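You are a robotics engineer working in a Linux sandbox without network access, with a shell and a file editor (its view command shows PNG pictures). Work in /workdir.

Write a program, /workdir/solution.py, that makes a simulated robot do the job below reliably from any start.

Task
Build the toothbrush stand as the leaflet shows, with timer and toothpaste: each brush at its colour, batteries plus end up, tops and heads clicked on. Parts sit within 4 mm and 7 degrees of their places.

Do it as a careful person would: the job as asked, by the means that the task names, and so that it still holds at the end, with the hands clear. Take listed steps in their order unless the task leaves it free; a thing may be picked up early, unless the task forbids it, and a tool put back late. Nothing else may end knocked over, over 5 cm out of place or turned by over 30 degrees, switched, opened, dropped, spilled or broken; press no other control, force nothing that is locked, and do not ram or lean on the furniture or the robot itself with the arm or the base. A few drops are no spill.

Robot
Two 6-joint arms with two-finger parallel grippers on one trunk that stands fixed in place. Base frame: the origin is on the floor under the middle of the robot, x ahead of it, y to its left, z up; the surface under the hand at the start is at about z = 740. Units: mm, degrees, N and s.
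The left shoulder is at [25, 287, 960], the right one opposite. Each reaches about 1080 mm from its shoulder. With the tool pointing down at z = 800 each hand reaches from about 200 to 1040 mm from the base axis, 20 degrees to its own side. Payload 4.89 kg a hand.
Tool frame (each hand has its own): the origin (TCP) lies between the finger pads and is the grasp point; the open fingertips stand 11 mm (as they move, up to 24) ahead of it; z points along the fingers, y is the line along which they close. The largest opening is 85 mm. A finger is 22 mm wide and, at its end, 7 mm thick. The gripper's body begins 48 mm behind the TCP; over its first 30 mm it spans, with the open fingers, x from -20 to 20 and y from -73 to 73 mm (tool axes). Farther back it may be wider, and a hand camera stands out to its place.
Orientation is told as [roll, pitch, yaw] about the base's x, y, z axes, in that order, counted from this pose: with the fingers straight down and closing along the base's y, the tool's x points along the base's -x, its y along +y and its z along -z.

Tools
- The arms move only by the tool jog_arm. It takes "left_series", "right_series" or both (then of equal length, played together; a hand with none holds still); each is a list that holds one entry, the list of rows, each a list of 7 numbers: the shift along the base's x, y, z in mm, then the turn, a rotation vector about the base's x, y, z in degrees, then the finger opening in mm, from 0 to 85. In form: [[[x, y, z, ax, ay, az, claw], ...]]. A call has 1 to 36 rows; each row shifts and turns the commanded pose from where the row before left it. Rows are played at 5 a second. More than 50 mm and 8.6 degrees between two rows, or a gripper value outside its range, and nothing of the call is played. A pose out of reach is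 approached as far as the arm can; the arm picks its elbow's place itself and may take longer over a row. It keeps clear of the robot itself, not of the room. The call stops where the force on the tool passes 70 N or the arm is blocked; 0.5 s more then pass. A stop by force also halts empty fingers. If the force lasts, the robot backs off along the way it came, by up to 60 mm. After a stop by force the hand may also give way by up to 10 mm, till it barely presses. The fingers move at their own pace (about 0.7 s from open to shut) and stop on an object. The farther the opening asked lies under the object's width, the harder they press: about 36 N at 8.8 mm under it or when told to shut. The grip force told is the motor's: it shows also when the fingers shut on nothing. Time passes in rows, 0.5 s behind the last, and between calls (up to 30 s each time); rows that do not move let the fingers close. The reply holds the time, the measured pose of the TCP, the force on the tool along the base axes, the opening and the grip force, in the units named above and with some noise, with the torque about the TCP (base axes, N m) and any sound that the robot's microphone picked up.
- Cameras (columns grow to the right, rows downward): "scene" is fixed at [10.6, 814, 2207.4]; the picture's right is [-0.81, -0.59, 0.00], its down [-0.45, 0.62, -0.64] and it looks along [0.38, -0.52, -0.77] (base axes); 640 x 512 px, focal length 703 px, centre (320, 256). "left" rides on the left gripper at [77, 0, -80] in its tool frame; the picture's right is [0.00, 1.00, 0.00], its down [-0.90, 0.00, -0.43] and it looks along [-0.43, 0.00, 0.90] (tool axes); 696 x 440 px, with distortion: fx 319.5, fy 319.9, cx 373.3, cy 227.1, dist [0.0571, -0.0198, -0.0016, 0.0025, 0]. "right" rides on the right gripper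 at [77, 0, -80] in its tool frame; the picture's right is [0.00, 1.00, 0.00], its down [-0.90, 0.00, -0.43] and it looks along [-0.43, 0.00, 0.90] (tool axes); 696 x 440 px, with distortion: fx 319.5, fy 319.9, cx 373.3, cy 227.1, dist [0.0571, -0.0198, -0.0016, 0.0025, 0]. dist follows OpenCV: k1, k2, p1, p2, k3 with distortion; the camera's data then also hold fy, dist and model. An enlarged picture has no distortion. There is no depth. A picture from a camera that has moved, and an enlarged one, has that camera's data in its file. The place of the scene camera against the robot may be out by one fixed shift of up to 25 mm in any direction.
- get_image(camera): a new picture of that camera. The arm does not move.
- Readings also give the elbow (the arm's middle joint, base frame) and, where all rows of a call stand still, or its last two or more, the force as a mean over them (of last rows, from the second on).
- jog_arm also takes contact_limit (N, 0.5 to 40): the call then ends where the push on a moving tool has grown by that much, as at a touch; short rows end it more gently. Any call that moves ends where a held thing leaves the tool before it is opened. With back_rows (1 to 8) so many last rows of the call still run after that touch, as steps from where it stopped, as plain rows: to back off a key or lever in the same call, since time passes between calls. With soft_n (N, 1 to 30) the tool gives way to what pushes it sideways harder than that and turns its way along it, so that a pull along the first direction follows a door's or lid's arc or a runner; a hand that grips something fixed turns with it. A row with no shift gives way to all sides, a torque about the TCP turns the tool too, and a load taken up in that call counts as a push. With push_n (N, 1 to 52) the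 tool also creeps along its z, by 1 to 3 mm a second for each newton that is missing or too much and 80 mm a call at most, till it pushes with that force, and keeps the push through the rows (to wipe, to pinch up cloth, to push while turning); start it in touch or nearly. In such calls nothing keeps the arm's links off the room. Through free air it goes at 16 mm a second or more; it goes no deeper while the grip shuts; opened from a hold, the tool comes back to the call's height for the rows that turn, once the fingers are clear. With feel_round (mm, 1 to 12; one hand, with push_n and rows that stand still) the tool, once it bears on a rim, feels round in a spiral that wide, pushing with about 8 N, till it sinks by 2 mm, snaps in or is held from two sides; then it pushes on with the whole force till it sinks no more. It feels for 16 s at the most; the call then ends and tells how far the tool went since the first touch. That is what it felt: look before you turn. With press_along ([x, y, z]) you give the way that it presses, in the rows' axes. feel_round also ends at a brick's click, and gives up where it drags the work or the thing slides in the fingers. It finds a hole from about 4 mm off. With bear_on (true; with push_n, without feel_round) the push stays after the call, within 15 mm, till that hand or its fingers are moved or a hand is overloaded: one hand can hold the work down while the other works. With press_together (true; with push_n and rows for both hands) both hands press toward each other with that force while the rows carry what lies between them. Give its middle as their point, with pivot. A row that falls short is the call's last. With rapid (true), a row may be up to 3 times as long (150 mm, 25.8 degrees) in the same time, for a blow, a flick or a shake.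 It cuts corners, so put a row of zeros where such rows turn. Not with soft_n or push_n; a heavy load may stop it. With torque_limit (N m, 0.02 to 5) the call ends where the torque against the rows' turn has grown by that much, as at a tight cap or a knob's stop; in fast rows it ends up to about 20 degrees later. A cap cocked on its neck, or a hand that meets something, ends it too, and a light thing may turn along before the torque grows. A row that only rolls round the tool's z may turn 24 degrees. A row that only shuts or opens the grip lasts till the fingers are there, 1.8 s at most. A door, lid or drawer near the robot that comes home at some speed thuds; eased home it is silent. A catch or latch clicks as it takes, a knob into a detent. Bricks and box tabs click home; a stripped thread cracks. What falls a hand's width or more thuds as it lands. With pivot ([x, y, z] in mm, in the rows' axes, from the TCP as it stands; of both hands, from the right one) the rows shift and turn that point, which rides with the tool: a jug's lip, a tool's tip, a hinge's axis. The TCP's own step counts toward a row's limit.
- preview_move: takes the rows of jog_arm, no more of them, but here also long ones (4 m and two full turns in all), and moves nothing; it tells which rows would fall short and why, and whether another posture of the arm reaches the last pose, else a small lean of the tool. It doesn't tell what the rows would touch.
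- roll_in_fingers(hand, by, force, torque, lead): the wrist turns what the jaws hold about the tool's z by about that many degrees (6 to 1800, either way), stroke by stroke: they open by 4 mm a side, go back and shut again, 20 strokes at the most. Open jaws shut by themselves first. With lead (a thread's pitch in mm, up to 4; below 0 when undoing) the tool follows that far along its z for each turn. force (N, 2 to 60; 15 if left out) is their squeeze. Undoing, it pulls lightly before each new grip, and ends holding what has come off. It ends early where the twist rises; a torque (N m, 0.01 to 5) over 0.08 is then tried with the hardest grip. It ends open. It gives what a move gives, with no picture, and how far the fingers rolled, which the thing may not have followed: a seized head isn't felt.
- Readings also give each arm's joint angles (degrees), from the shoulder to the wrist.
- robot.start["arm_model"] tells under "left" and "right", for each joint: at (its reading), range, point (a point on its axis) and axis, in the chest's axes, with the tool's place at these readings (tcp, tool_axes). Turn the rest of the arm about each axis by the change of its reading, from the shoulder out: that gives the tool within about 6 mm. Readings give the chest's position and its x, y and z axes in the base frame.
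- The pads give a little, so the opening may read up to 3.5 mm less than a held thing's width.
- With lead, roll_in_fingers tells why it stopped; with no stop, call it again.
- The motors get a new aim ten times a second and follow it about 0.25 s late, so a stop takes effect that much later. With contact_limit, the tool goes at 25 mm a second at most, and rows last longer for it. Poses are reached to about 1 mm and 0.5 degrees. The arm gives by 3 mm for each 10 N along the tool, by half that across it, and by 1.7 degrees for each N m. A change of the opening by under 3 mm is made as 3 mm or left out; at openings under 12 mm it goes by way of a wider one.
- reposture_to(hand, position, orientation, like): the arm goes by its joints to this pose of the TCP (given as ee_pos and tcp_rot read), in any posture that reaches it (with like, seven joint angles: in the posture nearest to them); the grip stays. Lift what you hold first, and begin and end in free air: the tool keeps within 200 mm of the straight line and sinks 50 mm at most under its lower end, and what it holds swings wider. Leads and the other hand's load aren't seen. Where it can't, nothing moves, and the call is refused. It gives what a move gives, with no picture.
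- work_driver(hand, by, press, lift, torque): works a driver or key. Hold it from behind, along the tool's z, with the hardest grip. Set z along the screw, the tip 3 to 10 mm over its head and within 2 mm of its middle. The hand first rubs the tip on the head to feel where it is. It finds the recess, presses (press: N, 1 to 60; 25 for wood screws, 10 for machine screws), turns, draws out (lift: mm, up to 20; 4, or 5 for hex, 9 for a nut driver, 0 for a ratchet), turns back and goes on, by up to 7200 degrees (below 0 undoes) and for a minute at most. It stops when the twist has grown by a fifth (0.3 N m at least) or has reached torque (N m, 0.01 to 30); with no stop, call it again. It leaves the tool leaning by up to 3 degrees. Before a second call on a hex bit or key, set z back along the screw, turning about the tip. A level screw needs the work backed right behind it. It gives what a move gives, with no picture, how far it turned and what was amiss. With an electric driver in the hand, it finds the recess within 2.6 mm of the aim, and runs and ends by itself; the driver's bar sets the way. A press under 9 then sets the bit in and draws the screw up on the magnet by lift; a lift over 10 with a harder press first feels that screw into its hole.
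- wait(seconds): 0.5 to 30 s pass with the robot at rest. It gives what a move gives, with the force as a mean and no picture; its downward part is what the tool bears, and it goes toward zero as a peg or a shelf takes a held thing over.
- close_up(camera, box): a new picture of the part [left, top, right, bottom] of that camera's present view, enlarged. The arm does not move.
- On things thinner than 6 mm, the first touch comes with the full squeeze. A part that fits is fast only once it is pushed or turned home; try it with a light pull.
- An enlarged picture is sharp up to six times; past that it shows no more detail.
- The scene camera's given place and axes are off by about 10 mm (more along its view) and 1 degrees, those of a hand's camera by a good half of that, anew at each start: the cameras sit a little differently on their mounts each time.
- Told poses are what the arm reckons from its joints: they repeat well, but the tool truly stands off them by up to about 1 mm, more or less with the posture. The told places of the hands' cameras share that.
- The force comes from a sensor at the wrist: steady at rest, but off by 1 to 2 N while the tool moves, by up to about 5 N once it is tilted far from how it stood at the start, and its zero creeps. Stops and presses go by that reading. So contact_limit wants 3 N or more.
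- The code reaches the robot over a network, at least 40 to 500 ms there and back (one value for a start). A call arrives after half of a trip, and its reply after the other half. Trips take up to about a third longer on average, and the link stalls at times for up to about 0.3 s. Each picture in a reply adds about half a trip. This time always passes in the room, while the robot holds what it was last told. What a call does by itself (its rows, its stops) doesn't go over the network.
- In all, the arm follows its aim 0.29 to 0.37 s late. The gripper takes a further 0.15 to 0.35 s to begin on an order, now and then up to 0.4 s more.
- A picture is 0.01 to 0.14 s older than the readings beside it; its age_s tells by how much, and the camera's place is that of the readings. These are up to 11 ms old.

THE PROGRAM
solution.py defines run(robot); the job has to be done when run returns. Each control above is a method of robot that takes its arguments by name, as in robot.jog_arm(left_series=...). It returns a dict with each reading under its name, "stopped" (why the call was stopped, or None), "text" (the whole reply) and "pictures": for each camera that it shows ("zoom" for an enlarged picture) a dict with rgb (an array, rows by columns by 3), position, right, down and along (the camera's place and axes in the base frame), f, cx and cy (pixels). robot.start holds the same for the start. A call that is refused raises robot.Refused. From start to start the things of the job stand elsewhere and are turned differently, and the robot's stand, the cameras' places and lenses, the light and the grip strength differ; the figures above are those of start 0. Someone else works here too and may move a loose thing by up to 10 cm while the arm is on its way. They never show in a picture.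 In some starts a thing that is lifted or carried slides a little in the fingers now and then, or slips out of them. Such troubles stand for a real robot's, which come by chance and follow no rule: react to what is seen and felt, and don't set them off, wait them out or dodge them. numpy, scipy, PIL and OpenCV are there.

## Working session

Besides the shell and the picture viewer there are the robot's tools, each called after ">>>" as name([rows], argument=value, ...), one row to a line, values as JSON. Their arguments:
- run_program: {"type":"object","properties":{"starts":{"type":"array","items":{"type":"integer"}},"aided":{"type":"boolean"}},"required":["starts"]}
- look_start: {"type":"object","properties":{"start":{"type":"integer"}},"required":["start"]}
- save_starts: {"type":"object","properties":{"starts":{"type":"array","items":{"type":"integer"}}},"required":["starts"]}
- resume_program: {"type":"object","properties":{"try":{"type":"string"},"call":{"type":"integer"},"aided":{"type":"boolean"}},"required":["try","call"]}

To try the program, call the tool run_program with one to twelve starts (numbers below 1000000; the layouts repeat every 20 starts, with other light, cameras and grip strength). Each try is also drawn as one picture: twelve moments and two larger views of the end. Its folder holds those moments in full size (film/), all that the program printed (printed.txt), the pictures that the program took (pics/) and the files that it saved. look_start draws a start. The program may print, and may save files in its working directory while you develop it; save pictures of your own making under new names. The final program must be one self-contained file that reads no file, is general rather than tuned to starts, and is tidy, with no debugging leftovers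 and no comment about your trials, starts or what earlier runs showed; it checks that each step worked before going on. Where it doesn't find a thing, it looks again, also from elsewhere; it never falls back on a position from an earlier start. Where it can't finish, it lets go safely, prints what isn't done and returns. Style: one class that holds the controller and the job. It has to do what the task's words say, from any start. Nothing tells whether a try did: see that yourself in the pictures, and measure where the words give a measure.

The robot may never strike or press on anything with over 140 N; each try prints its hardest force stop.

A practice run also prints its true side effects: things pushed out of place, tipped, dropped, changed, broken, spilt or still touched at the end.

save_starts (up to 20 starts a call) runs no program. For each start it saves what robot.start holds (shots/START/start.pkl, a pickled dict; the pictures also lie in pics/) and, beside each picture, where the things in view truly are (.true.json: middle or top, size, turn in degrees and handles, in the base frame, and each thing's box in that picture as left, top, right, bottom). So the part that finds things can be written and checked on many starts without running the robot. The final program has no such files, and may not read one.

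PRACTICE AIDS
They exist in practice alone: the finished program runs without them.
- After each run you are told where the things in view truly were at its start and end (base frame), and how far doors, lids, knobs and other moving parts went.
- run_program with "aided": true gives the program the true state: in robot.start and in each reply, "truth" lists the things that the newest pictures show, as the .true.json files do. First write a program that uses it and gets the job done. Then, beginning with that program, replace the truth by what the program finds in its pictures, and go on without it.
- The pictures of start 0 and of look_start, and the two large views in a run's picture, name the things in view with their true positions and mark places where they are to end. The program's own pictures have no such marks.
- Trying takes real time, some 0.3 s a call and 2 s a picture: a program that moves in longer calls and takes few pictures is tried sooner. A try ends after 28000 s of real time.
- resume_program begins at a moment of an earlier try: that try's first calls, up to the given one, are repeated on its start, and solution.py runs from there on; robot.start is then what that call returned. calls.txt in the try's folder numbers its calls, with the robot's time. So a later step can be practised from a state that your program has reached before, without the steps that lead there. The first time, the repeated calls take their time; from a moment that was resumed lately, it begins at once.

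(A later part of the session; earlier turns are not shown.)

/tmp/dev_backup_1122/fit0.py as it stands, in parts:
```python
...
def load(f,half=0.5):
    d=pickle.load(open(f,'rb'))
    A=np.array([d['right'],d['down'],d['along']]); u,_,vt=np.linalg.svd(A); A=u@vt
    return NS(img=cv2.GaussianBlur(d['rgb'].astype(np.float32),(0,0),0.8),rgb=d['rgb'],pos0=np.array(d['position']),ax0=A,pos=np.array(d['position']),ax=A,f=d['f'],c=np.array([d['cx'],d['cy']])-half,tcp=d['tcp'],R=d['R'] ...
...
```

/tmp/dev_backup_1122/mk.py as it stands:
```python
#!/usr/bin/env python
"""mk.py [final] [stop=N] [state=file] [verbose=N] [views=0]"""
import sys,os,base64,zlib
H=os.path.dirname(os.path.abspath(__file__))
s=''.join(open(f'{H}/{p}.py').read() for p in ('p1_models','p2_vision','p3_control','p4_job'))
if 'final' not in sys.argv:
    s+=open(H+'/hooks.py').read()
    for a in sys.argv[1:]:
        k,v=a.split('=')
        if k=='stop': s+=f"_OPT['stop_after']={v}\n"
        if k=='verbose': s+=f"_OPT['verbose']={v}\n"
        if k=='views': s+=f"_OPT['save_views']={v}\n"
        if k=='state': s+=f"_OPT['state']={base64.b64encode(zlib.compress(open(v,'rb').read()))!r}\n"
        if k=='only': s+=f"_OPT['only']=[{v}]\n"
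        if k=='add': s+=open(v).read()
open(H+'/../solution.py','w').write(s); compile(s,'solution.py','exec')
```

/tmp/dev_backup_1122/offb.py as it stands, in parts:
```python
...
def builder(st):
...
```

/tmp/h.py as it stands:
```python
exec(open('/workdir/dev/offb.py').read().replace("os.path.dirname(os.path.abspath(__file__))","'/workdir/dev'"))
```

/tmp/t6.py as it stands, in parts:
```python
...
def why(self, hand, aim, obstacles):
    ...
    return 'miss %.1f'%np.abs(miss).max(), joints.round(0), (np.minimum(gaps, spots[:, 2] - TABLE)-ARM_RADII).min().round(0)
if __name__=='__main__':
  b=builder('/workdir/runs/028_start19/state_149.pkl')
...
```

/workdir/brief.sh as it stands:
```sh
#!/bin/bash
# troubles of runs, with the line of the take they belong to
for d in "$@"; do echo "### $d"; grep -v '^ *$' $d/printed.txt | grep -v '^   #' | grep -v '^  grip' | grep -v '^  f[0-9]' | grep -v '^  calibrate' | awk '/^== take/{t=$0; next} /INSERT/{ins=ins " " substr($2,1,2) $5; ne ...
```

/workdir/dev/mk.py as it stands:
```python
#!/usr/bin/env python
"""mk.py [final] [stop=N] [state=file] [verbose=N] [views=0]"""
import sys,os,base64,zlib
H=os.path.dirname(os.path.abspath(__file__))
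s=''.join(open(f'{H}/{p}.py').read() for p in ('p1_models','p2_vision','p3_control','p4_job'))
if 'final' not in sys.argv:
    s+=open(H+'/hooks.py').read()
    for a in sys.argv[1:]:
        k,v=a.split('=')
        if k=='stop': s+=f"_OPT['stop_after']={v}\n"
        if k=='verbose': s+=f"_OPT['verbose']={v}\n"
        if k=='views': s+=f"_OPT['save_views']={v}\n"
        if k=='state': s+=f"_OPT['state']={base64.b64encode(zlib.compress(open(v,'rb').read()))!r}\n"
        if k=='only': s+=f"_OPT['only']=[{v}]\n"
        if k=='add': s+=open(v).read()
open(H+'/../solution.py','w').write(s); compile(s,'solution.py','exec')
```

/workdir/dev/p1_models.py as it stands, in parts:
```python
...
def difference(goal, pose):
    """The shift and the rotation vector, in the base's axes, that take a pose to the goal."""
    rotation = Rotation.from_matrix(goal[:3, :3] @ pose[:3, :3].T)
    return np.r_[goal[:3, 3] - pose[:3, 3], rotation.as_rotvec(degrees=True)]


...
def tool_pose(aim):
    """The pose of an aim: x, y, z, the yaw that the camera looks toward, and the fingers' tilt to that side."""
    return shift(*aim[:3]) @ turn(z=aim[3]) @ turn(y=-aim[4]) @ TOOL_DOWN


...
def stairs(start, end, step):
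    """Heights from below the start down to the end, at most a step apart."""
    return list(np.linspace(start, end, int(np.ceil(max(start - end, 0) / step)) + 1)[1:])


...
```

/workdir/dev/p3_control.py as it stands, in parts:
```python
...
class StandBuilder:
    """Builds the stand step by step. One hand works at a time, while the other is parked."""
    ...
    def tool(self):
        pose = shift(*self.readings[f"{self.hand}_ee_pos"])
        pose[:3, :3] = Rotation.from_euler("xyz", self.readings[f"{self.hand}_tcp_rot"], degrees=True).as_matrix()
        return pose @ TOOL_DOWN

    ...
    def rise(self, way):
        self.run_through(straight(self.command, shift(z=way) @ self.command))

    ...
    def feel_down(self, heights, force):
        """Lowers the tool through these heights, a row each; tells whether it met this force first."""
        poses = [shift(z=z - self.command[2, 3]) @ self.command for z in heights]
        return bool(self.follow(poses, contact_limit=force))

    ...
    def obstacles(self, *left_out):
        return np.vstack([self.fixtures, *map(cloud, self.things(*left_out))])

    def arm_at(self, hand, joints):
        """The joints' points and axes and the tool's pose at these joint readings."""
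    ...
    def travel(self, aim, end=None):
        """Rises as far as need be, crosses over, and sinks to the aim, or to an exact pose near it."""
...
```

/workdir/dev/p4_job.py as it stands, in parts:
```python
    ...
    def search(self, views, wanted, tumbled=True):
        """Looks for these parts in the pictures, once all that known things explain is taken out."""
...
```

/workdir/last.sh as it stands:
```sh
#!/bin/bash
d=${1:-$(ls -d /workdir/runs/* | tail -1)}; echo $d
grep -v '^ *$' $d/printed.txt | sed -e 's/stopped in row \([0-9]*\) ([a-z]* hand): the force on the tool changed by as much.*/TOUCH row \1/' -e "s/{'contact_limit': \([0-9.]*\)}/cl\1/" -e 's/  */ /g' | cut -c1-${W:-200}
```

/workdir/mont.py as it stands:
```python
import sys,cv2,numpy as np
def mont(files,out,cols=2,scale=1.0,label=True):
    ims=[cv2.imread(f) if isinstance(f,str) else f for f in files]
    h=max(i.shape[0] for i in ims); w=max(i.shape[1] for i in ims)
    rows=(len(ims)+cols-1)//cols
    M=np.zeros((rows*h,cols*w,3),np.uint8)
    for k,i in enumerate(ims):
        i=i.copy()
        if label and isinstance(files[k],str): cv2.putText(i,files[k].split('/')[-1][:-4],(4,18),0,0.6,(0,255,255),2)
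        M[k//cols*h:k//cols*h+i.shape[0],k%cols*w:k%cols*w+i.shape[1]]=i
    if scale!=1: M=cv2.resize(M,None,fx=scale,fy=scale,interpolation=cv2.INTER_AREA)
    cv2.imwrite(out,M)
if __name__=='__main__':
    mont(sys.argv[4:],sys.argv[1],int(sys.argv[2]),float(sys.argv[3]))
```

>>> run_program(starts=[114,117,118,110,112,115], aided=true)

```text
start 114: the program ran to its end; ended at 1405 s after 677 calls; force stops 0; side effects: none; picture: runs/029_start114/film.png
truly, at the start (base frame, mm): stone stand middle [573.0, 47.0, 753.0], turned -96.0 degrees; white liner middle [440.0, -7.0, 756.0], turned -71.0 degrees; red brush barrel middle [469.0, 210.0, 769.0], turned 11.0 degrees; brush battery middle [384.0, 198.0, 765.0], turned -107.0 degrees; yellow brush barrel middle [613.0, 499.0, 769.0], turned 109.0 degrees; brush battery middle [392.0, 301.0, 765.0], turned 144.0 degrees; green brush barrel middle [513.0, 519.0, 769.0], turned -62.0 degrees; brush battery middle [661.0, 168.0, 765.0], turned 88.0 degrees; blue brush barrel middle [725.0, 440.0, 769.0], turned -74.0 degrees; brush battery middle [672.0, 204.0, 765.0], turned 17.0 degrees; sand timer middle [468.0, 315.0, 782.0], turned -11.0 degrees; mint toothpaste middle [377.0, -245.0, 800.0], turned 9.0 degrees; red motor top middle [488.0, -296.0, 751.0], turned -49.0 degrees; red brush head middle [673.0, -339.0, 789.0], turned -78.0 degrees; yellow motor top middle [471.0, -392.0, 751.0], turned 165.0 degrees; yellow brush head middle [664.0, -295.0, 789.0], turned -78.0 degrees
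truly, at the end (base frame, mm): stone stand middle [573.0, 47.0, 753.0], turned -96.0 degrees; white liner middle [572.0, 47.0, 762.0], turned -96.0 degrees; red brush barrel middle [581.0, 129.0, 779.0], turned 2.0 degrees; yellow brush barrel middle [575.0, 74.0, 779.0], turned 146.0 degrees; green brush barrel middle [569.0, 19.0, 779.0], turned -22.0 degrees; brush battery middle [581.0, 129.0, 795.0], turned -14.0 degrees; blue brush barrel middle [563.0, -36.0, 779.0], turned -33.0 degrees; brush battery middle [569.0, 20.0, 795.0], turned 7.0 degrees; sand timer middle [589.0, 189.0, 788.0], turned -78.0 degrees; mint toothpaste middle [556.0, -95.0, 806.0], turned 84.0 degrees; red motor top middle [581.0, 129.0, 842.0], turned 135.0 degrees; red brush head middle [578.0, 130.0, 902.0], turned -96.0 degrees; yellow motor top middle [575.0, 74.0, 842.0], turned 3.0 degrees; yellow brush head middle [572.0, 75.0, 902.0], turned -97.0 degrees; green motor top middle [569.0, 19.0, 842.0], turned -169.0 degrees; green brush head middle [567.0, 20.0, 902.0], turned -96.0 degrees

start 117: the program ran to its end; ended at 996 s after 555 calls; force stops 0; side effects: none; picture: runs/029_start117/film.png
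truly, at the start (base frame, mm): stone stand middle [485.0, -84.0, 753.0], turned -87.0 degrees; white liner middle [369.0, -102.0, 756.0], turned -96.0 degrees; red brush barrel middle [523.0, 153.0, 769.0], turned 108.0 degrees; brush battery middle [393.0, 211.0, 765.0], turned -27.0 degrees; yellow brush barrel middle [651.0, 101.0, 769.0], turned -101.0 degrees; brush battery middle [413.0, 174.0, 765.0], turned -73.0 degrees; green brush barrel middle [394.0, 278.0, 769.0], turned -4.0 degrees; brush battery middle [646.0, -145.0, 765.0], turned -166.0 degrees; blue brush barrel middle [609.0, -38.0, 769.0], turned -97.0 degrees; brush battery middle [608.0, -211.0, 765.0], turned 146.0 degrees; sand timer middle [383.0, 56.0, 782.0], turned 26.0 degrees; mint toothpaste middle [363.0, -327.0, 800.0], turned -7.0 degrees; red motor top middle [481.0, -412.0, 751.0], turned -82.0 degrees; red brush head middle [618.0, -490.0, 789.0], turned -63.0 degrees; yellow motor top middle [420.0, -519.0, 751.0], turned -6.0 degrees; yellow brush head middle [598.0, -451.0, 789.0], turned -63.0 degrees
truly, at the end (base frame, mm): stone stand middle [485.0, -84.0, 753.0], turned -87.0 degrees; white liner middle [485.0, -84.0, 762.0], turned -87.0 degrees; red brush barrel middle [482.0, -2.0, 779.0], turned 113.0 degrees; yellow brush barrel middle [484.0, -57.0, 779.0], turned -142.0 degrees; green brush barrel middle [487.0, -111.0, 779.0], turned -44.0 degrees; brush battery middle [490.0, -166.0, 795.0], turned -164.0 degrees; blue brush barrel middle [490.0, -166.0, 779.0], turned -138.0 degrees; brush battery middle [482.0, -2.0, 795.0], turned 143.0 degrees; sand timer middle [477.0, 59.0, 788.0], turned -31.0 degrees; mint toothpaste middle [492.0, -226.0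, 806.0], turned 92.0 degrees; red motor top middle [482.0, -2.0, 842.0], turned -159.0 degrees; red brush head middle [479.0, -2.0, 902.0], turned -87.0 degrees; yellow motor top middle [484.0, -57.0, 842.0], turned -69.0 degrees; yellow brush head middle [482.0, -57.0, 902.0], turned -87.0 degrees; green motor top middle [487.0, -111.0, 842.0], turned 132.0 degrees; green brush head middle [485.0, -111.0, 902.0], turned -88.0 degrees

start 118: the program ran to its end; ended at 1220 s after 593 calls; force stops 0; side effects: none; picture: runs/029_start118/film.png
truly, at the start (base frame, mm): stone stand middle [573.0, -29.0, 753.0], turned -95.0 degrees; white liner middle [424.0, -83.0, 756.0], turned -72.0 degrees; red brush barrel middle [467.0, 128.0, 769.0], turned 69.0 degrees; brush battery middle [380.0, 99.0, 765.0], turned -172.0 degrees; yellow brush barrel middle [544.0, 183.0, 769.0], turned 125.0 degrees; brush battery middle [738.0, 67.0, 765.0], turned 91.0 degrees; green brush barrel middle [415.0, 187.0, 769.0], turned 83.0 degrees; brush battery middle [746.0, 11.0, 765.0], turned 136.0 degrees; blue brush barrel middle [756.0, 231.0, 769.0], turned -118.0 degrees; brush battery middle [517.0, 355.0, 765.0], turned 42.0 degrees; sand timer middle [367.0, 333.0, 782.0], turned -129.0 degrees; mint toothpaste middle [409.0, -241.0, 800.0], turned 148.0 degrees; red motor top middle [499.0, -337.0, 751.0], turned 30.0 degrees; red brush head middle [674.0, -429.0, 789.0], turned -91.0 degrees; yellow motor top middle [537.0, -498.0, 751.0], turned 175.0 degrees; yellow brush head middle [675.0, -385.0, 789.0], turned -91.0 degrees
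truly, at the end (base frame, mm): stone stand middle [573.0, -29.0, 753.0], turned -95.0 degrees; white liner middle [573.0, -29.0, 762.0], turned -95.0 degrees; red brush barrel middle [580.0, 53.0, 779.0], turned 62.0 degrees; yellow brush barrel middle [575.0, -2.0, 779.0], turned -149.0 degrees; brush battery middle [580.0, 54.0, 795.0], turned 86.0 degrees; green brush barrel middle [571.0, -56.0, 779.0], turned 122.0 degrees; brush battery middle [575.0, -2.0, 795.0], turned 128.0 degrees; blue brush barrel middle [565.0, -112.0, 779.0], turned -77.0 degrees; brush battery middle [566.0, -112.0, 795.0], turned 42.0 degrees; sand timer middle [586.0, 114.0, 788.0], turned 166.0 degrees; mint toothpaste middle [560.0, -171.0, 806.0], turned 84.0 degrees; red motor top middle [580.0, 53.0, 842.0], turned -94.0 degrees; red brush head middle [578.0, 54.0, 902.0], turned -95.0 degrees; yellow motor top middle [575.0, -2.0, 842.0], turned 130.0 degrees; yellow brush head middle [573.0, -2.0, 902.0], turned -95.0 degrees; green motor top middle [571.0, -56.0, 842.0], turned -1.0 degrees

start 110: the program ran to its end; ended at 964 s after 534 calls; force stops 0; side effects: none; picture: runs/029_start110/film.png
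truly, at the start (base frame, mm): stone stand middle [548.0, 7.0, 753.0], turned -102.0 degrees; white liner middle [406.0, -25.0, 756.0], turned -99.0 degrees; red brush barrel middle [682.0, 181.0, 769.0], turned -103.0 degrees; brush battery middle [690.0, -20.0, 765.0], turned 30.0 degrees; green brush barrel middle [503.0, 261.0, 769.0], turned 25.0 degrees; blue brush barrel middle [670.0, 42.0, 769.0], turned -104.0 degrees; brush battery middle [441.0, 195.0, 765.0], turned 96.0 degrees; sand timer middle [318.0, 108.0, 782.0], turned -120.0 degrees; mint toothpaste middle [390.0, -217.0, 800.0], turned 130.0 degrees; red motor top middle [381.0, -330.0, 751.0], turned -72.0 degrees; red brush head middle [609.0, -395.0, 789.0], turned -119.0 degrees; yellow motor top middle [487.0, -501.0, 751.0], turned -144.0 degrees; yellow brush head middle [630.0, -356.0, 789.0], turned -119.0 degrees; green motor top middle [499.0, -243.0, 751.0], turned 102.0 degrees; green brush head middle [652.0, -318.0, 789.0], turned -119.0 degrees; blue motor top middle [385.0, -454.0, 751.0], turned 5.0 degrees
truly, at the end (base frame, mm): stone stand middle [548.0, 7.0, 753.0], turned -102.0 degrees; white liner middle [548.0, 7.0, 762.0], turned -102.0 degrees; red brush barrel middle [565.0, 88.0, 779.0], turned -102.0 degrees; yellow brush barrel middle [554.0, 33.0, 779.0], turned 35.0 degrees; brush battery middle [565.0, 87.0, 795.0], turned 31.0 degrees; green brush barrel middle [542.0, -20.0, 779.0], turned 60.0 degrees; blue brush barrel middle [531.0, -74.0, 779.0], turned -70.0 degrees; sand timer middle [578.0, 147.0, 788.0], turned 168.0 degrees; mint toothpaste middle [518.0, -133.0, 806.0], turned 78.0 degrees; red motor top middle [565.0, 88.0, 842.0],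 turned -60.0 degrees; red brush head middle [563.0, 88.0, 902.0], turned -102.0 degrees; yellow motor top middle [554.0, 33.0, 842.0], turned 158.0 degrees; yellow brush head middle [552.0, 34.0, 902.0], turned -102.0 degrees; green motor top middle [542.0, -20.0, 842.0], turned 159.0 degrees; green brush head middle [539.0, -20.0, 902.0], turned -102.0 degrees; blue motor top middle [531.0, -74.0, 842.0], turned -175.0 degrees

start 112: the program ran to its end; ended at 1166 s after 540 calls; force stops 0; side effects: none; picture: runs/029_start112/film.png
truly, at the start (base frame, mm): stone stand middle [733.0, 8.0, 753.0], turned -84.0 degrees; white liner middle [539.0, -123.0, 756.0], turned 71.0 degrees; red brush barrel middle [580.0, 80.0, 769.0], turned 33.0 degrees; brush battery middle [649.0, 216.0, 765.0], turned 49.0 degrees; yellow brush barrel middle [542.0, 262.0, 769.0], turned -7.0 degrees; brush battery middle [744.0, 212.0, 765.0], turned 5.0 degrees; green brush barrel middle [667.0, 342.0, 769.0], turned -53.0 degrees; brush battery middle [751.0, 508.0, 765.0], turned 9.0 degrees; blue brush barrel middle [808.0, 250.0, 769.0], turned -167.0 degrees; brush battery middle [589.0, 422.0, 765.0], turned -22.0 degrees; sand timer middle [604.0, 216.0, 782.0], turned 124.0 degrees; mint toothpaste middle [476.0, -288.0, 800.0], turned -75.0 degrees; red motor top middle [515.0, -371.0, 751.0], turned -165.0 degrees; red brush head middle [772.0, -350.0, 789.0], turned -78.0 degrees; yellow motor top middle [566.0, -481.0, 751.0], turned 142.0 degrees; yellow brush head middle [763.0, -307.0, 789.0], turned -78.0 degrees
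truly, at the end (base frame, mm): stone stand middle [733.0, 8.0, 753.0], turned -84.0 degrees; white liner middle [733.0, 8.0, 762.0], turned 96.0 degrees; red brush barrel middle [725.0, 91.0, 779.0], turned 36.0 degrees; brush battery middle [731.0, 35.0, 795.0], turned -131.0 degrees; yellow brush barrel middle [731.0, 35.0, 779.0], turned -47.0 degrees; brush battery middle [741.0, -74.0, 795.0], turned 113.0 degrees; green brush barrel middle [735.0, -19.0, 779.0], turned -94.0 degrees; brush battery middle [725.0, 90.0, 795.0], turned 25.0 degrees; blue brush barrel middle [741.0, -74.0, 779.0], turned 155.0 degrees; brush battery middle [736.0, -19.0, 795.0], turned -5.0 degrees; sand timer middle [719.0, 151.0, 788.0], turned 70.0 degrees; mint toothpaste middle [748.0, -135.0, 806.0], turned -86.0 degrees; red motor top middle [725.0, 91.0, 842.0], turned -94.0 degrees; red brush head middle [723.0, 90.0, 902.0], turned -84.0 degrees; yellow motor top middle [731.0, 35.0, 842.0], turned 141.0 degrees; yellow brush head middle [728.0, 35.0, 902.0], turned -85.0 degrees

start 115: the program ran to its end; ended at 1146 s after 544 calls; force stops 0; side effects: none; picture: runs/029_start115/film.png
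truly, at the start (base frame, mm): stone stand middle [571.0, 66.0, 753.0], turned -89.0 degrees; white liner middle [479.0, 45.0, 756.0], turned -89.0 degrees; red brush barrel middle [561.0, 419.0, 769.0], turned -178.0 degrees; brush battery middle [561.0, 379.0, 765.0], turned 76.0 degrees; yellow brush barrel middle [664.0, 97.0, 769.0], turned -87.0 degrees; brush battery middle [771.0, -31.0, 765.0], turned -10.0 degrees; green brush barrel middle [520.0, 372.0, 769.0], turned -128.0 degrees; brush battery middle [594.0, 325.0, 765.0], turned -121.0 degrees; blue brush barrel middle [745.0, 489.0, 769.0], turned 103.0 degrees; brush battery middle [775.0, 132.0, 765.0], turned -171.0 degrees; sand timer middle [417.0, 130.0, 782.0], turned 102.0 degrees; mint toothpaste middle [458.0, -120.0, 800.0], turned 155.0 degrees; red motor top middle [491.0, -232.0, 751.0], turned -97.0 degrees; red brush head middle [707.0, -257.0, 789.0], turned -89.0 degrees; yellow motor top middle [524.0, -372.0, 751.0], turned -10.0 degrees; yellow brush head middle [706.0, -213.0, 789.0], turned -89.0 degrees
truly, at the end (base frame, mm): stone stand middle [571.0, 66.0, 753.0], turned -89.0 degrees; white liner middle [571.0, 66.0, 762.0], turned -89.0 degrees; red brush barrel middle [570.0, 149.0, 779.0], turned -102.0 degrees; brush battery middle [573.0, -17.0, 795.0], turned 74.0 degrees; yellow brush barrel middle [571.0, 94.0, 779.0], turned -131.0 degrees; brush battery middle [571.0, 94.0, 795.0], turned -17.0 degrees; green brush barrel middle [572.0, 39.0, 779.0], turned -173.0 degrees; brush battery middle [572.0, 39.0, 795.0], turned -122.0 degrees; blue brush barrel middle [573.0, -17.0, 779.0], turned 59.0 degrees; brush battery middle [570.0, 149.0, 795.0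], turned -161.0 degrees; sand timer middle [570.0, 209.0, 788.0], turned 43.0 degrees; mint toothpaste middle [574.0, -77.0, 806.0], turned 90.0 degrees; red motor top middle [570.0, 149.0, 842.0], turned 166.0 degrees; red brush head middle [568.0, 149.0, 902.0], turned -89.0 degrees; yellow motor top middle [571.0, 94.0, 842.0], turned -135.0 degrees; yellow brush head middle [568.0, 94.0, 902.0], turned -89.0 degrees
```

```bash
cd /workdir; ./brief.sh runs/029_*
```

```text
### runs/029_start110
== take paste teal call 504 t 902.6 wall 960
The stand is complete.
wall 1005 
INS li0.2 ba-0.1 ba-0.4 ba0.2 ba-0.4 ba-0.1 ba0.2 ba0.1 ba-0.5 to-5.4 to-5.5 to-6.1 to-5.9 he-0.2 he-0.1 he-0.0 he-0.2 ti-0.4 pa0.3
### runs/029_start112
== take paste teal call 513 t 1101.7 wall 1089
The stand is complete.
wall 1137 
INS li-0.6 ba-1.4 ba-1.2 ba-0.7 ba-0.8 ba0.1 ba-0.1 ba-0.3 ba0.0 to-7.1 to-4.8 to-6.8 to-4.4 he-1.6 he-0.9 he-1.2 he-1.1 ti-1.3 pa-1.1
### runs/029_start114
== take top red call 244 t 484.7 wall 419
the red top: it is no longer there
  found top red 422,-325L
== take top yellow call 309 t 627.3 wall 565
the yellow top: the fingers closed to 0 mm
  found top yel 470,-394L
== take top yellow call 334 t 679.2 wall 607
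the yellow top: the fingers closed to 0 mm
  found top yel 470,-393L
== take top yellow call 359 t 729.8 wall 648
the yellow top: the fingers closed to 0 mm
  found top yel 470,-393L
== take top yellow call 384 t 780.2 wall 690
the yellow top: the fingers closed to 0 mm
  found top yel 465,-408L
== take top yellow call 409 t 830.8 wall 731
the yellow top: it slipped out of the fingers
  found top yel 493,-409L
== take paste teal call 648 t 1339.0 wall 1279
The stand is complete.
wall 1326 
INS li0.0 ba-0.5 ba-0.1 ba-0.2 ba-0.4 ba0.2 ba-0.3 ba-0.1 ba0.2 to-5.4 to-4.9 to-6.2 to-5.7 he0.5 he-0.2 he0.3 he-0.3 ti0.1 pa0.3
### runs/029_start115
== take paste teal call 510 t 1066.9 wall 1053
The stand is complete.
wall 1110 
INS li-0.1 ba-0.2 ba-0.0 ba0.2 ba0.4 ba-0.0 ba0.1 ba-0.4 ba0.1 to-4.3 to-0.1 to-5.6 to0.1 he-0.1 he0.3 he-0.0 he0.4 ti-0.4 pa0.2
### runs/029_start117
== take paste teal call 526 t 937.0 wall 978
The stand is complete.
wall 1025 
INS li-0.2 ba0.0 ba-0.2 ba0.1 ba-0.2 ba-0.3 ba0.1 ba-0.3 ba0.1 to-5.3 to-5.0 to-5.1 to-5.2 he0.1 he0.1 he0.2 he0.2 ti-3.1 pa1.5
### runs/029_start118
  found line  424,-84; barr red 467,128; barr yel 544,182; barr gre 415,188; barr blu 757,231; batt pur 738,67; batt pur 747,11; batt pur 380,99; batt pur 517,356; top red 499,-338L; top yel 537,-499L
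== take head yellow call 433 t 889.2 wall 854
  found head gre 678,-342
== take paste teal call 543 t 1105.2 wall 1076
the paste: it slipped out of the fingers
  found past tea 408,-241
== take paste teal call 563 t 1150.4 wall 1108
The stand is complete.
wall 1161 
INS li-0.2 ba-0.2 ba0.0 ba0.1 ba0.1 ba0.0 ba-0.1 ba0.4 ba0.5 to-5.1 to-2.2 to-5.3 to-5.1 he-0.3 he0.3 he0.6 he-0.0 ti-2.3 pa-0.3
```

```bash
cd /workdir; W=200 ./last.sh runs/029_start114 | sed -n '/== take top yellow call 309/,/== take top green/p' | head -48; grep found runs/029_start118/printed.txt | head -1 | cut -c190-400; ls runs/029_start114/*.jpg | grep -i "top_yellow" | xargs -n1 basename | tr '\n' ' '
```

```text
== take top yellow call 309 t 627.3 wall 565
 f055_judge_top_yellow share 0.88 moved [-0.1 0.45 1.43 -0.21 -0.71 0.14] at [ 511.06 -403.41 751.93] vs truth [ 0.06 -0.44 -0.33] yaw -15.7/165.0 tilt 91.7/91
 f056_grasp_top_yellow share 0.94 moved [ 0.74 -0.02 -0.54 0.1 0.37 -0.02] at [ 511.8 -403.43 751.39] vs truth [ 0.8 -0.45 -0.59] yaw -15.9/165.0 tilt 91.4/91
 #322 t656.1 r n6 d[ 0. 0. -30.07] cl8.0 -> [480.8, -395.0, 781.0] [0.1, -45.0, -15.6] F[0.1, -0.2, 1.1] o38.9/0.0 right hand out of reach, approached as far as the arm can: row 4 (row 4: the arm woul
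 #323 t658.0 r n1 d[0. 0. 0.] -> [480.2, -394.8, 786.8] [0.1, -45.6, -15.6] F[-0.2, -0.8, 17.3] o0.0/39.9 
 #324 t660.4 r n1 d[0. 0. 0.] -> [479.9, -394.8, 787.2] [0.1, -45.6, -15.6] F[0.1, -0.3, 0.9] o38.9/0.1 
the yellow top: the fingers closed to 0 mm
 found top yel 470,-394L
== take top yellow call 334 t 679.2 wall 607
 f057_judge_top_yellow share 0.79 moved [ 0.37 -0.18 0.86 -0.09 -0.32 -0.16] at [ 510.22 -405.2 751.49] vs truth [ 0.29 0.03 -0.92] yaw -22.1/-111.0 tilt 92.0/91
 f058_grasp_top_yellow share 0.94 moved [ 1.14 -0.22 -0.04 0.12 0.44 0.19] at [ 511.36 -405.42 751.45] vs truth [ 1.39 -0.32 -0.63] yaw -23.9/-111.0 tilt 91.5/91
 #347 t707.0 r n6 d[ 0. 0. -30.16] cl8.0 -> [479.9, -397.2, 782.5] [0.0, -45.0, -15.6] F[0.1, -0.4, 1.5] o38.9/0.0 right hand out of reach, approached as far as the arm can: row 4 (row 4: the arm woul
 #348 t708.7 r n1 d[0. 0. 0.] -> [479.6, -397.1, 786.8] [0.0, -45.5, -15.6] F[0.4, 0.2, 12.5] o0.0/39.7 
 #349 t710.9 r n1 d[0. 0. 0.] -> [479.5, -397.1, 787.0] [0.0, -45.6, -15.6] F[0.2, -0.2, 0.8] o38.9/0.0 
the yellow top: the fingers closed to 0 mm
 found top yel 470,-393L
== take top yellow call 359 t 729.8 wall 648
 f059_judge_top_yellow share 0.89 moved [ 0.19 -0.01 0.58 -0. 0.02 0.07] at [ 510.05 -404.67 751.64] vs truth [ 0.1 -0.49 -0.59] yaw -13.2/-114.0 tilt 91.7/91
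 f060_grasp_top_yellow share 0.93 moved [ 0.7 -0.17 -0.37 0.08 0.27 0.01] at [ 510.75 -404.83 751.27] vs truth [ 0.79 -0.66 -0.75] yaw -12.7/-114.0 tilt 91.4/91
 #372 t757.5 r n6 d[ 0. 0. -29.83] cl8.0 -> [479.8, -396.7, 783.8] [-0.2, -44.8, -15.4] F[0.0, -0.3, 1.2] o38.9/0.2 right hand out of reach, approached as far as the arm can: row 4 (row 4: the arm wou
 #373 t759.3 r n1 d[0. 0. 0.] -> [479.3, -396.3, 786.8] [-0.2, -45.1, -15.5] F[-0.5, -0.2, 9.2] o0.0/39.6 
 #374 t761.4 r n1 d[0. 0. 0.] -> [479.2, -396.4, 787.0] [-0.2, -45.2, -15.5] F[-0.3, -0.2, 0.9] o38.9/0.1 
the yellow top: the fingers closed to 0 mm
 found top yel 470,-393L
== take top yellow call 384 t 780.2 wall 690
 f061_judge_top_yellow share 0.87 moved [-0.23 -0.1 0.37 -0.08 -0.27 -0.14] at [ 510.01 -404.65 752.03] vs truth [ 0.13 -0.26 -0.26] yaw -16.1/-113.0 tilt 91.8/91
 f062_grasp_top_yellow share 0.93 moved [ 0.82 -0.04 -0.42 0.11 0.41 0.18] at [ 510.83 -404.7 751.61] vs truth [ 0.9 -0.42 -0.37] yaw -16.0/-113.0 tilt 91.4/91
 #397 t807.8 r n6 d[ 0. 0. -30.04] cl8.0 -> [479.5, -396.0, 781.7] [0.1, -44.9, -15.8] F[0.6, -0.4, 1.1] o38.9/0.1 right hand out of reach, approached as far as the arm can: row 4 (row 4: the arm woul
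 #398 t809.9 r n1 d[0. 0. 0.] -> [478.8, -396.0, 786.8] [0.0, -45.5, -15.7] F[-0.3, 0.5, 16.6] o0.0/39.6 
 #399 t812.1 r n1 d[0. 0. 0.] -> [478.7, -396.0, 786.9] [0.0, -45.5, -15.7] F[0.1, 0.4, 1.4] o38.9/0.1 
the yellow top: the fingers closed to 0 mm
 found top yel 465,-408L
== take top yellow call 409 t 830.8 wall 731
 f063_judge_top_yellow share 0.88 moved [ 0.1 -0.09 1.11 -0.1 -0.3 -0.07] at [ 504.97 -420.15 751.74] vs truth [-0.65 0.14 -0.59] yaw -18.4/-107.0 tilt 91.8/91
 f064_grasp_top_yellow share 0.95 moved [ 0.75 -0.23 -0.3 0.09 0.29 0.12] at [ 505.72 -420.38 751.44] vs truth [ 0.07 -0.17 -0.66] yaw -18.6/-107.0 tilt 91.5/91
 #422 t857.6 r n6 d[ 0. 0. -30.17] cl8.0 -> [478.7, -411.9, 768.4] [-0.1, -34.9, -17.4] F[0.5, 0.2, 1.1] o38.9/0.0 
 #423 t859.3 r n1 d[0. 0. 0.] -> [478.7, -411.9, 768.5] [-0.1, -35.0, -17.3] F[0.3, 0.1, 1.2] o22.8/49.8 
 #424 t861.7 r n25 d[ 3.77 4.36 48.26] -> [478.7, -412.6, 843.7] [0.2, -33.1, -17.1] F[0.4, 0.1, 0.8] o0.0/40.1 heard: thud stopped in row 6 (right hand): the held thing left the tool; the commanded p
the yellow top: it slipped out of the fingers
 found top yel 493,-409L
== take top yellow call 434 t 880.0 wall 771
 f065_judge_top_yellow share 0.86 moved [ 0.76 -0.09 1.08 -0.7 -2.48 0.16] at [ 533.15 -420.29 751.89] vs truth [-0.84 -0.23 -0.3 ] yaw -15.0/-107.0 tilt 91.6/91
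 f066_grasp_top_yellow share 0.94 moved [ 0.95 -0.12 -0.19 0.08 0.3 -0.19] at [ 534.09 -420.41 751.7 ] vs truth [ 0.14 -0.22 -0.27] yaw -15.0/-107.0 tilt 91.3/91
 #447 t906.8 r n6 d[ 0. 0. -29.95] cl8.0 -> [503.6, -412.6, 767.1] [-0.1, -45.2, -15.2] F[0.2, -0.2, 1.6] o38.9/0.1 
 #448 t908.5 r n1 d[0. 0. 0.] -> [503.5, -412.6, 767.1] [-0.1, -45.1, -15.2] F[0.0, -0.3, 1.6] o22.8/49.5 
 f067_measure_grip_top_yellow share 0.92 moved [-0.53 -0.04 -0.14 -0.02 0.57 0.02] at [ 492.96 -409.44 789.54] vs truth [-0.72 -0.2 0.04] yaw -179.9/-29.0 tilt 0.6/1
 grip True [-10.58 0.37 32.91] axis [ 41.59 0.18 -39.42] x [39.42 0.06 41.59] colour 0.55
 #453 t921.1 r n17 d[ 0. 0. -25.05] cl4.0 -> [509.5, -410.0, 770.7] [-0.1, 46.4, 0.0] F[1.0, 0.6, 0.4] o22.8/49.3 TOUCH row 9
l 537,-499L; top gre 582,-282L; top blu 551,-384L; head red 677,-430; head yel 678,-386; head gre NONE; head blu 679,-298; time ora 367,334; past tea 409,-241
f055_judge_top_yellow.jpg f056_grasp_top_yellow.jpg f057_judge_top_yellow.jpg f058_grasp_top_yellow.jpg f059_judge_top_yellow.jpg f060_grasp_top_yellow.jpg f061_judge_top_yellow.jpg f062_grasp_top_yellow.jpg f063_judge_top_yellow.jpg f064_grasp_top_yellow.jpg f065_judge_top_yellow.jpg f066_grasp_top_yellow.jpg f067_measure_grip_top_yellow.jpg f068_confirm_top_yellow.jpg f069_grasp_top_yellow.jpg f070_measure_grip_top_yellow.jpg f072_is_in_place_top_yellow.jpg f097_measure_both_top_yellow.jpg 
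```

```bash
cd /workdir; grep -h "out of reach" runs/029_start114/printed.txt | head -1 | cut -c130-700; grep -c "out of reach\|keeps clear\|approached" runs/02[89]_*/printed.txt; sed -n '322p' runs/029_start114/calls.txt | cut -c1-600; cat > /tmp/t8.py <<'EOF'
exec(open('/tmp/t6.py').read().replace("__name__=='__main__'","False"))
b=builder('/workdir/runs/029_start114/state_309.pkl')
print(b.arms['right'].keys(), b.arms['right']['range'], b.chest)
for a in ([480.8,-395,781,-15.6,-45],[480.8,-395,767,-15.6,-45],[503.6,-412.6,767.1,-15.2,-45],[478.7,-411.9,768.4,-17.4,-35]):
    r=why(b,'right',np.array(a),b.obstacles()); print(a,r); print(b.arm_at('right',r[1])[0].round(0).tolist())
EOF
python /tmp/t8.py
```

```text
] o38.9/0.0 right hand out of reach, approached as far as the arm can: row 4 (row 4: the arm would meet the robot's body; short by 4.0 mm and 0.0 degrees) 
runs/028_start0/printed.txt:0
runs/028_start104/printed.txt:0
runs/028_start19/printed.txt:0
runs/028_start6/printed.txt:0
runs/029_start110/printed.txt:0
runs/029_start112/printed.txt:0
runs/029_start114/printed.txt:4
runs/029_start115/printed.txt:0
runs/029_start117/printed.txt:0
runs/029_start118/printed.txt:0
322 656.1 s jog_arm
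dict_keys(['at', 'range', 'point', 'axis', 'slides', 'tcp', 'tool_axes']) [[-170.0, 170.0], [-95.0, 112.0], [0.0, 0.0], [2.0, 164.0], [-66.0, 273.0], [-170.0, 170.0], [-175.0, 175.0]] [[  1.    0.    0.   -0.1]
 [  0.    1.    0.    0. ]
 [  0.    0.    1.  960.2]
 [  0.    0.    0.    1. ]]
[480.8, -395, 781, -15.6, -45] ('miss 0.0', array([-15.,  34.,  -0., 104.,  93.,  90.,   0.]), np.float64(82.0))
[[60.0, -420.0, 960.0], [96.0, -287.0, 960.0], [96.0, -287.0, 960.0], [291.0, -475.0, 1313.0], [545.0, -543.0, 1021.0], [577.0, -420.0, 1021.0], [577.0, -420.0, 880.0]]
[480.8, -395, 767, -15.6, -45] ('miss 0.0', array([-15.,  35.,   0., 104.,  95.,  90.,   0.]), np.float64(76.0))
[[60.0, -420.0, 960.0], [96.0, -287.0, 960.0], [96.0, -287.0, 960.0], [297.0, -476.0, 1308.0], [546.0, -543.0, 1012.0], [578.0, -420.0, 1012.0], [581.0, -421.0, 871.0]]
[503.6, -412.6, 767.1, -15.2, -45] ('miss 0.0', array([-16.,  38.,  -0., 100.,  92.,  91.,  -1.]), np.float64(75.0))
[[60.0, -420.0, 960.0], [98.0, -287.0, 960.0], [98.0, -287.0, 960.0], [313.0, -485.0, 1295.0], [565.0, -558.0, 1004.0], [600.0, -436.0, 1004.0], [598.0, -437.0, 862.0]]
[478.7, -411.9, 768.4, -17.4, -35] ('miss 0.0', array([-18.,  29.,  -0., 112., 106.,  90.,  -0.]), np.float64(85.0))
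[[60.0, -420.0, 960.0], [103.0, -289.0, 960.0], [103.0, -289.0, 960.0], [258.0, -477.0, 1332.0], [493.0, -553.0, 1027.0], [532.0, -432.0, 1027.0], [555.0, -440.0, 888.0]]
```

```bash
cd /workdir/dev; cat > /tmp/add3.py <<'EOF'
def _b(s):
    def pv(aim):
        start = np.r_[s.command[:3,3], s.angles]; aim=np.array(aim,float)
        way = [tool_pose(a) for a in np.linspace(start, aim+[0,0,100,0,0], 10)] + [tool_pose(aim+[0,0,h,0,0]) for h in np.arange(90,-1,-10)]
        rows = [[*map(float, difference(b, a)), 39.0] for a, b in zip(way, way[1:])]
        r = s.robot.preview_move(right_series=[rows]); return r
    r = pv([480.8,-395,767,-15.6,-45]); print(r.keys()); print(r['text'][:700])
    for yaw,tilt in ((-15.6,-45),(-15.6,-35),(-15.6,-55),(30,-45),(-60,-45),(164,45),(0,45),(0,0)):
        print(yaw,tilt)
        for y in (-500,-395,-300,-200):
            out=[]
            for x in (330,380,430,480,530,600):
                t=pv([x,y,767,yaw,tilt])['text']; m=re.search(r'row (\d+): ([^;]*)',t)
                out.append('   ok   ' if not m else f"{m.group(1):>2}:{m.group(2)[-5:]}")
            print('  y',y,' '.join(out))
StandBuilder.build=_b
EOF
python mk.py views=0 add=/tmp/add3.py
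```

```text
(no output)
```

>>> run_program(starts=[114], aided=true)

```text
start 114: the program ran to its end; ended at 57 s after 193 calls; force stops 0; side effects: none; picture: runs/030_start114/film.png
truly, at the start (base frame, mm): stone stand middle [573.0, 47.0, 753.0], turned -96.0 degrees; white liner middle [440.0, -7.0, 756.0], turned -71.0 degrees; red brush barrel middle [469.0, 210.0, 769.0], turned 11.0 degrees; brush battery middle [384.0, 198.0, 765.0], turned -107.0 degrees; yellow brush barrel middle [613.0, 499.0, 769.0], turned 109.0 degrees; brush battery middle [392.0, 301.0, 765.0], turned 144.0 degrees; green brush barrel middle [513.0, 519.0, 769.0], turned -62.0 degrees; brush battery middle [661.0, 168.0, 765.0], turned 88.0 degrees; blue brush barrel middle [725.0, 440.0, 769.0], turned -74.0 degrees; brush battery middle [672.0, 204.0, 765.0], turned 17.0 degrees; sand timer middle [468.0, 315.0, 782.0], turned -11.0 degrees; mint toothpaste middle [377.0, -245.0, 800.0], turned 9.0 degrees; red motor top middle [488.0, -296.0, 751.0], turned -49.0 degrees; red brush head middle [673.0, -339.0, 789.0], turned -78.0 degrees; yellow motor top middle [471.0, -392.0, 751.0], turned 165.0 degrees; yellow brush head middle [664.0, -295.0, 789.0], turned -78.0 degrees
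truly, at the end (base frame, mm): stone stand middle [573.0, 47.0, 753.0], turned -96.0 degrees; white liner middle [440.0, -7.0, 756.0], turned -71.0 degrees; red brush barrel middle [469.0, 210.0, 769.0], turned 11.0 degrees; brush battery middle [384.0, 198.0, 765.0], turned -107.0 degrees; yellow brush barrel middle [613.0, 499.0, 769.0], turned 109.0 degrees; brush battery middle [392.0, 301.0, 765.0], turned 144.0 degrees; green brush barrel middle [513.0, 519.0, 769.0], turned -62.0 degrees; brush battery middle [661.0, 168.0, 765.0], turned 88.0 degrees; blue brush barrel middle [725.0, 440.0, 769.0], turned -74.0 degrees; brush battery middle [672.0, 204.0, 765.0], turned 17.0 degrees; sand timer middle [468.0, 315.0, 782.0], turned -11.0 degrees; mint toothpaste middle [377.0, -245.0, 800.0], turned 9.0 degrees; red motor top middle [488.0, -296.0, 751.0], turned -49.0 degrees; red brush head middle [673.0, -339.0, 789.0], turned -78.0 degrees; yellow motor top middle [471.0, -392.0, 751.0], turned 165.0 degrees; yellow brush head middle [664.0, -295.0, 789.0], turned -78.0 degrees
```

```bash
cd /workdir; ./last.sh | head -60
```

```text
/workdir/runs/030_start114
dict_keys(['stopped', 'text', 'every row is in reach', 'truth', 'pictures'])
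every row is in reach
-15.6 -45
 y -500 ok ok ok ok ok ok 
 y -395 ok ok ok ok ok ok 
 y -300 ok ok ok ok ok ok 
 y -200 ok ok ok ok ok ok 
-15.6 -35
 y -500 ok ok ok ok ok ok 
 y -395 ok ok ok ok ok ok 
 y -300 ok ok ok ok ok ok 
 y -200 ok ok ok ok ok ok 
-15.6 -55
 y -500 ok ok ok ok ok ok 
 y -395 ok ok ok ok ok ok 
 y -300 ok ok ok ok ok ok 
 y -200 ok ok ok ok ok ok 
30 -45
 y -500 ok ok ok ok ok ok 
 y -395 ok ok ok ok ok ok 
 y -300 ok ok ok ok ok ok 
 y -200 ok ok ok ok ok ok 
-60 -45
 y -500 ok ok ok ok ok ok 
 y -395 ok ok ok ok ok ok 
 y -300 ok ok ok ok ok ok 
 y -200 ok ok ok ok ok ok 
164 45
 y -500 8:lder) 8:lder) 9:lder) 9:lder) 9:lder) 9:lder)
 y -395 9:lder) 9:lder) 9:lder) 9:lder) 9:lder) 9:lder)
 y -300 ok ok ok ok ok ok 
 y -200 ok ok ok ok ok ok 
0 45
 y -500 7: body 7: body 8: body 9: body ok ok 
 y -395 7: body 7: body 8: body 9: body ok ok 
 y -300 8: body 8: body 9: body ok ok ok 
 y -200 9: body 19: body ok ok ok ok 
0 0
 y -500 ok ok ok ok ok ok 
 y -395 19: body ok ok ok ok ok 
 y -300 ok ok ok ok ok ok 
 y -200 ok ok ok ok ok ok 
wall 53 
```

```bash
cd /workdir; python - <<'EOF'
import pickle,glob
for f in sorted(glob.glob('runs/029_start114/state_*.pkl'),key=lambda f:int(f.split('_')[-1][:-4]))[8:18]:
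    r=pickle.load(open(f,'rb'))['readings']; print(f[-8:],r['right_ee_pos'],r['right_tcp_rot'],r['right_joint angles'],r['right_elbow'],'| L',r['left_ee_pos'])
EOF
ls runs/029_start114/film; python mont.py /tmp/m1.png 2 0.9 runs/029_start114/f056_grasp_top_yellow.jpg $(ls runs/029_start114/film/* | sed -n '8,9p')
```

```text
_223.pkl [479.8, -519.9, 1100.4] [0.0, -0.2, -0.2] [-31.6, -11.0, 0.0, 106.2, 95.3, 89.9, -31.4] [-6.0, -372.0, 1377.1] | L [567.7, 19.3, 899.2]
_244.pkl [479.8, -519.9, 1100.4] [0.0, -0.2, -0.2] [-31.6, -11.0, 0.0, 106.2, 95.3, 89.9, -31.4] [-6.1, -371.8, 1376.9] | L [561.5, -35.8, 899.1]
_267.pkl [435.5, -340.9, 986.6] [-0.1, 0.2, 39.9] [-8.4, -14.3, 0.0, 125.7, 111.4, 90.3, -48.3] [-43.0, -398.1, 1372.0] | L [480.3, 520.7, 1099.8]
_309.pkl [581.8, 130.8, 925.8] [0.1, 0.4, -81.4] [36.3, 39.8, 0.0, 67.9, 108.0, 89.7, 117.7] [274.8, -252.9, 1285.9] | L [480.1, 520.6, 1100.1]
_334.pkl [418.3, -436.4, 987.0] [0.3, -0.1, 40.1] [-24.7, -18.5, 0.0, 128.4, 109.6, 89.8, -64.8] [-60.0, -356.9, 1363.0] | L [480.1, 520.7, 1100.0]
_359.pkl [417.2, -438.7, 984.9] [0.0, 0.3, 39.8] [-24.8, -18.6, 0.0, 128.8, 110.1, 90.3, -64.6] [-59.7, -357.0, 1363.0] | L [480.1, 520.7, 1100.1]
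_384.pkl [417.2, -437.7, 985.2] [-0.2, -0.1, 39.9] [-24.9, -18.9, 0.0, 129.1, 110.4, 90.0, -64.8] [-61.8, -356.0, 1362.0] | L [480.1, 520.7, 1100.1]
_409.pkl [417.9, -437.2, 986.9] [0.0, 0.0, 40.0] [-24.7, -18.7, 0.0, 128.6, 109.9, 90.0, -64.8] [-61.1, -357.1, 1363.0] | L [480.1, 520.7, 1100.1]
_434.pkl [412.0, -452.6, 986.8] [0.2, -0.2, 39.8] [-27.8, -19.5, 0.0, 129.1, 109.5, 89.7, -67.6] [-61.9, -348.0, 1361.2] | L [480.1, 520.7, 1100.1]
_478.pkl [575.2, 74.9, 926.3] [0.1, 0.0, 38.7] [33.0, 33.9, 0.0, 77.6, 111.5, 89.9, -5.7] [255.1, -285.1, 1313.2] | L [480.1, 520.6, 1100.1]
00_0s.png
01_39s.png
02_90s.png
03_146s.png
04_230s.png
05_318s.png
06_495s.png
07_679s.png
08_841s.png
09_987s.png
10_1226s.png
11_1405s.png
```

View /tmp/m1.png

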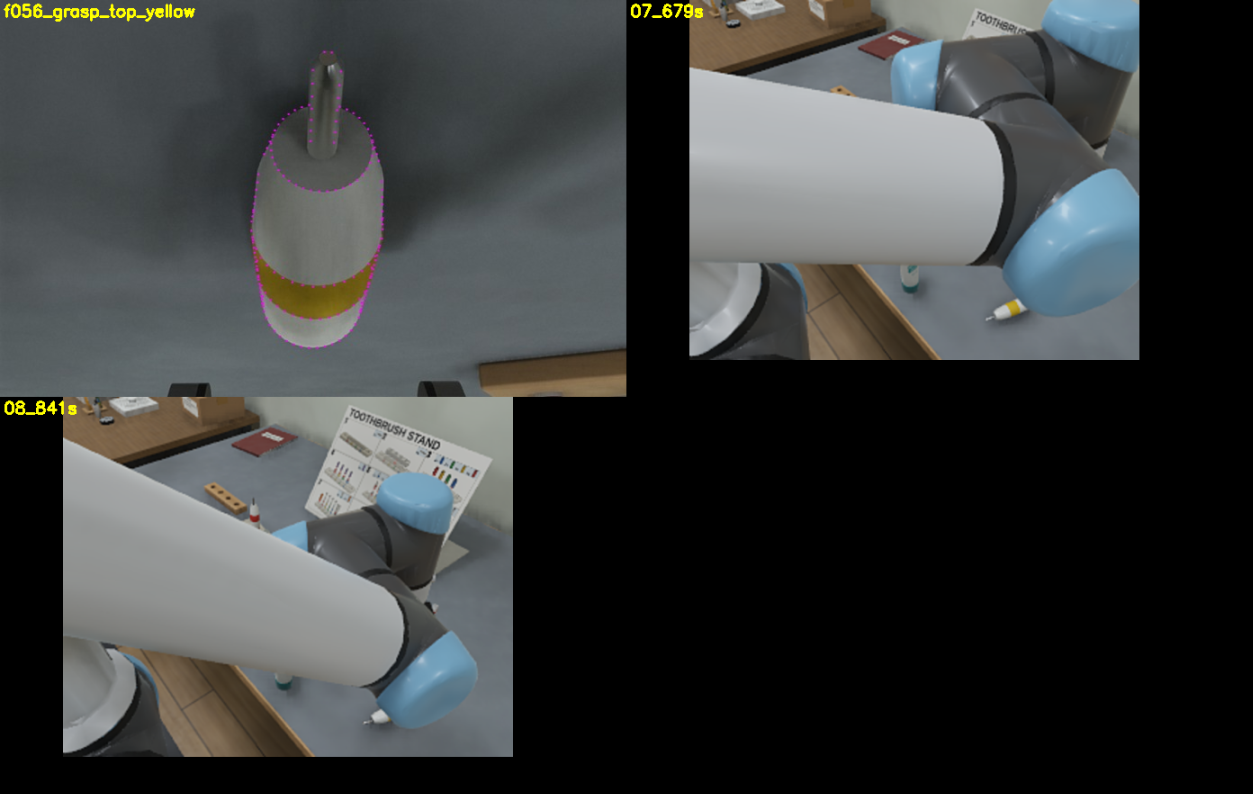

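```bash
cd /workdir/dev; cat > /tmp/add3.py <<'EOF'
def _b(s):
    def pv(aim):
        start = np.r_[s.command[:3,3], s.angles]; aim=np.array(aim,float)
        way = [s.command]+[tool_pose(a) for a in np.linspace(start, aim, 7)[1:]]
        rows = [[*map(float, difference(b, a)), s.opening] for a, b in zip(way, way[1:])]
        return s.robot.preview_move(right_series=[rows])['text'][:200]
    for x,y,yaw,tilt in ((480.8,-395,-15.6,-45),(480.8,-440,-15.6,-45),(430,-440,0,-45),(430,-440,0,0)):
        s.opening=39.0
        s.travel(np.array([x,y,950,yaw,tilt])); s.travel(np.array([x,y,800,yaw,tilt]))
        print(x,y,yaw,tilt,s.readings['right_joint angles'], pv([x,y,772,yaw,tilt]))
        s.feel_down(stairs(800,772,5),8); print(s.readings['right_ee_pos'],s.readings['right_joint angles'])
        s.command=s.tool(); s.rise(100)
StandBuilder.build=_b
EOF
python mk.py views=0 add=/tmp/add3.py; sed -n '/== take top yellow call 309/,/#322/p' ../runs/029_start114/printed.txt | cut -c1-200; sed -n '309,323p' ../runs/029_start114/calls.txt | tr '\n' ';'
```

```text
== take top yellow call 309 t 627.3 wall 565
  f055_judge_top_yellow share 0.88 moved [-0.1   0.45  1.43 -0.21 -0.71  0.14] at [ 511.06 -403.41  751.93] vs truth [ 0.06 -0.44 -0.33] yaw -15.7/165.0 tilt 91.7/91
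  f056_grasp_top_yellow share 0.94 moved [ 0.74 -0.02 -0.54  0.1   0.37 -0.02] at [ 511.8  -403.43  751.39] vs truth [ 0.8  -0.45 -0.59] yaw -15.9/165.0 tilt 91.4/91
   #322 t656.1 r n6 d[  0.     0.   -30.07] {'contact_limit': 8.0} -> [480.8, -395.0, 781.0] [0.1, -45.0, -15.6] F[0.1, -0.2, 1.1] o38.9/0.0 right hand out of reach, approached as far as the arm can: 
309 627.5 s close_up;310 633.0 s jog_arm;311 634.2 s wait;312 634.6 s close_up;313 638.1 s jog_arm;314 639.4 s wait;315 639.6 s close_up;316 644.4 s jog_arm;317 645.7 s wait;318 646.0 s close_up;319 652.4 s jog_arm;320 653.9 s wait;321 654.1 s close_up;322 656.1 s jog_arm;323 658.0 s jog_arm;
```

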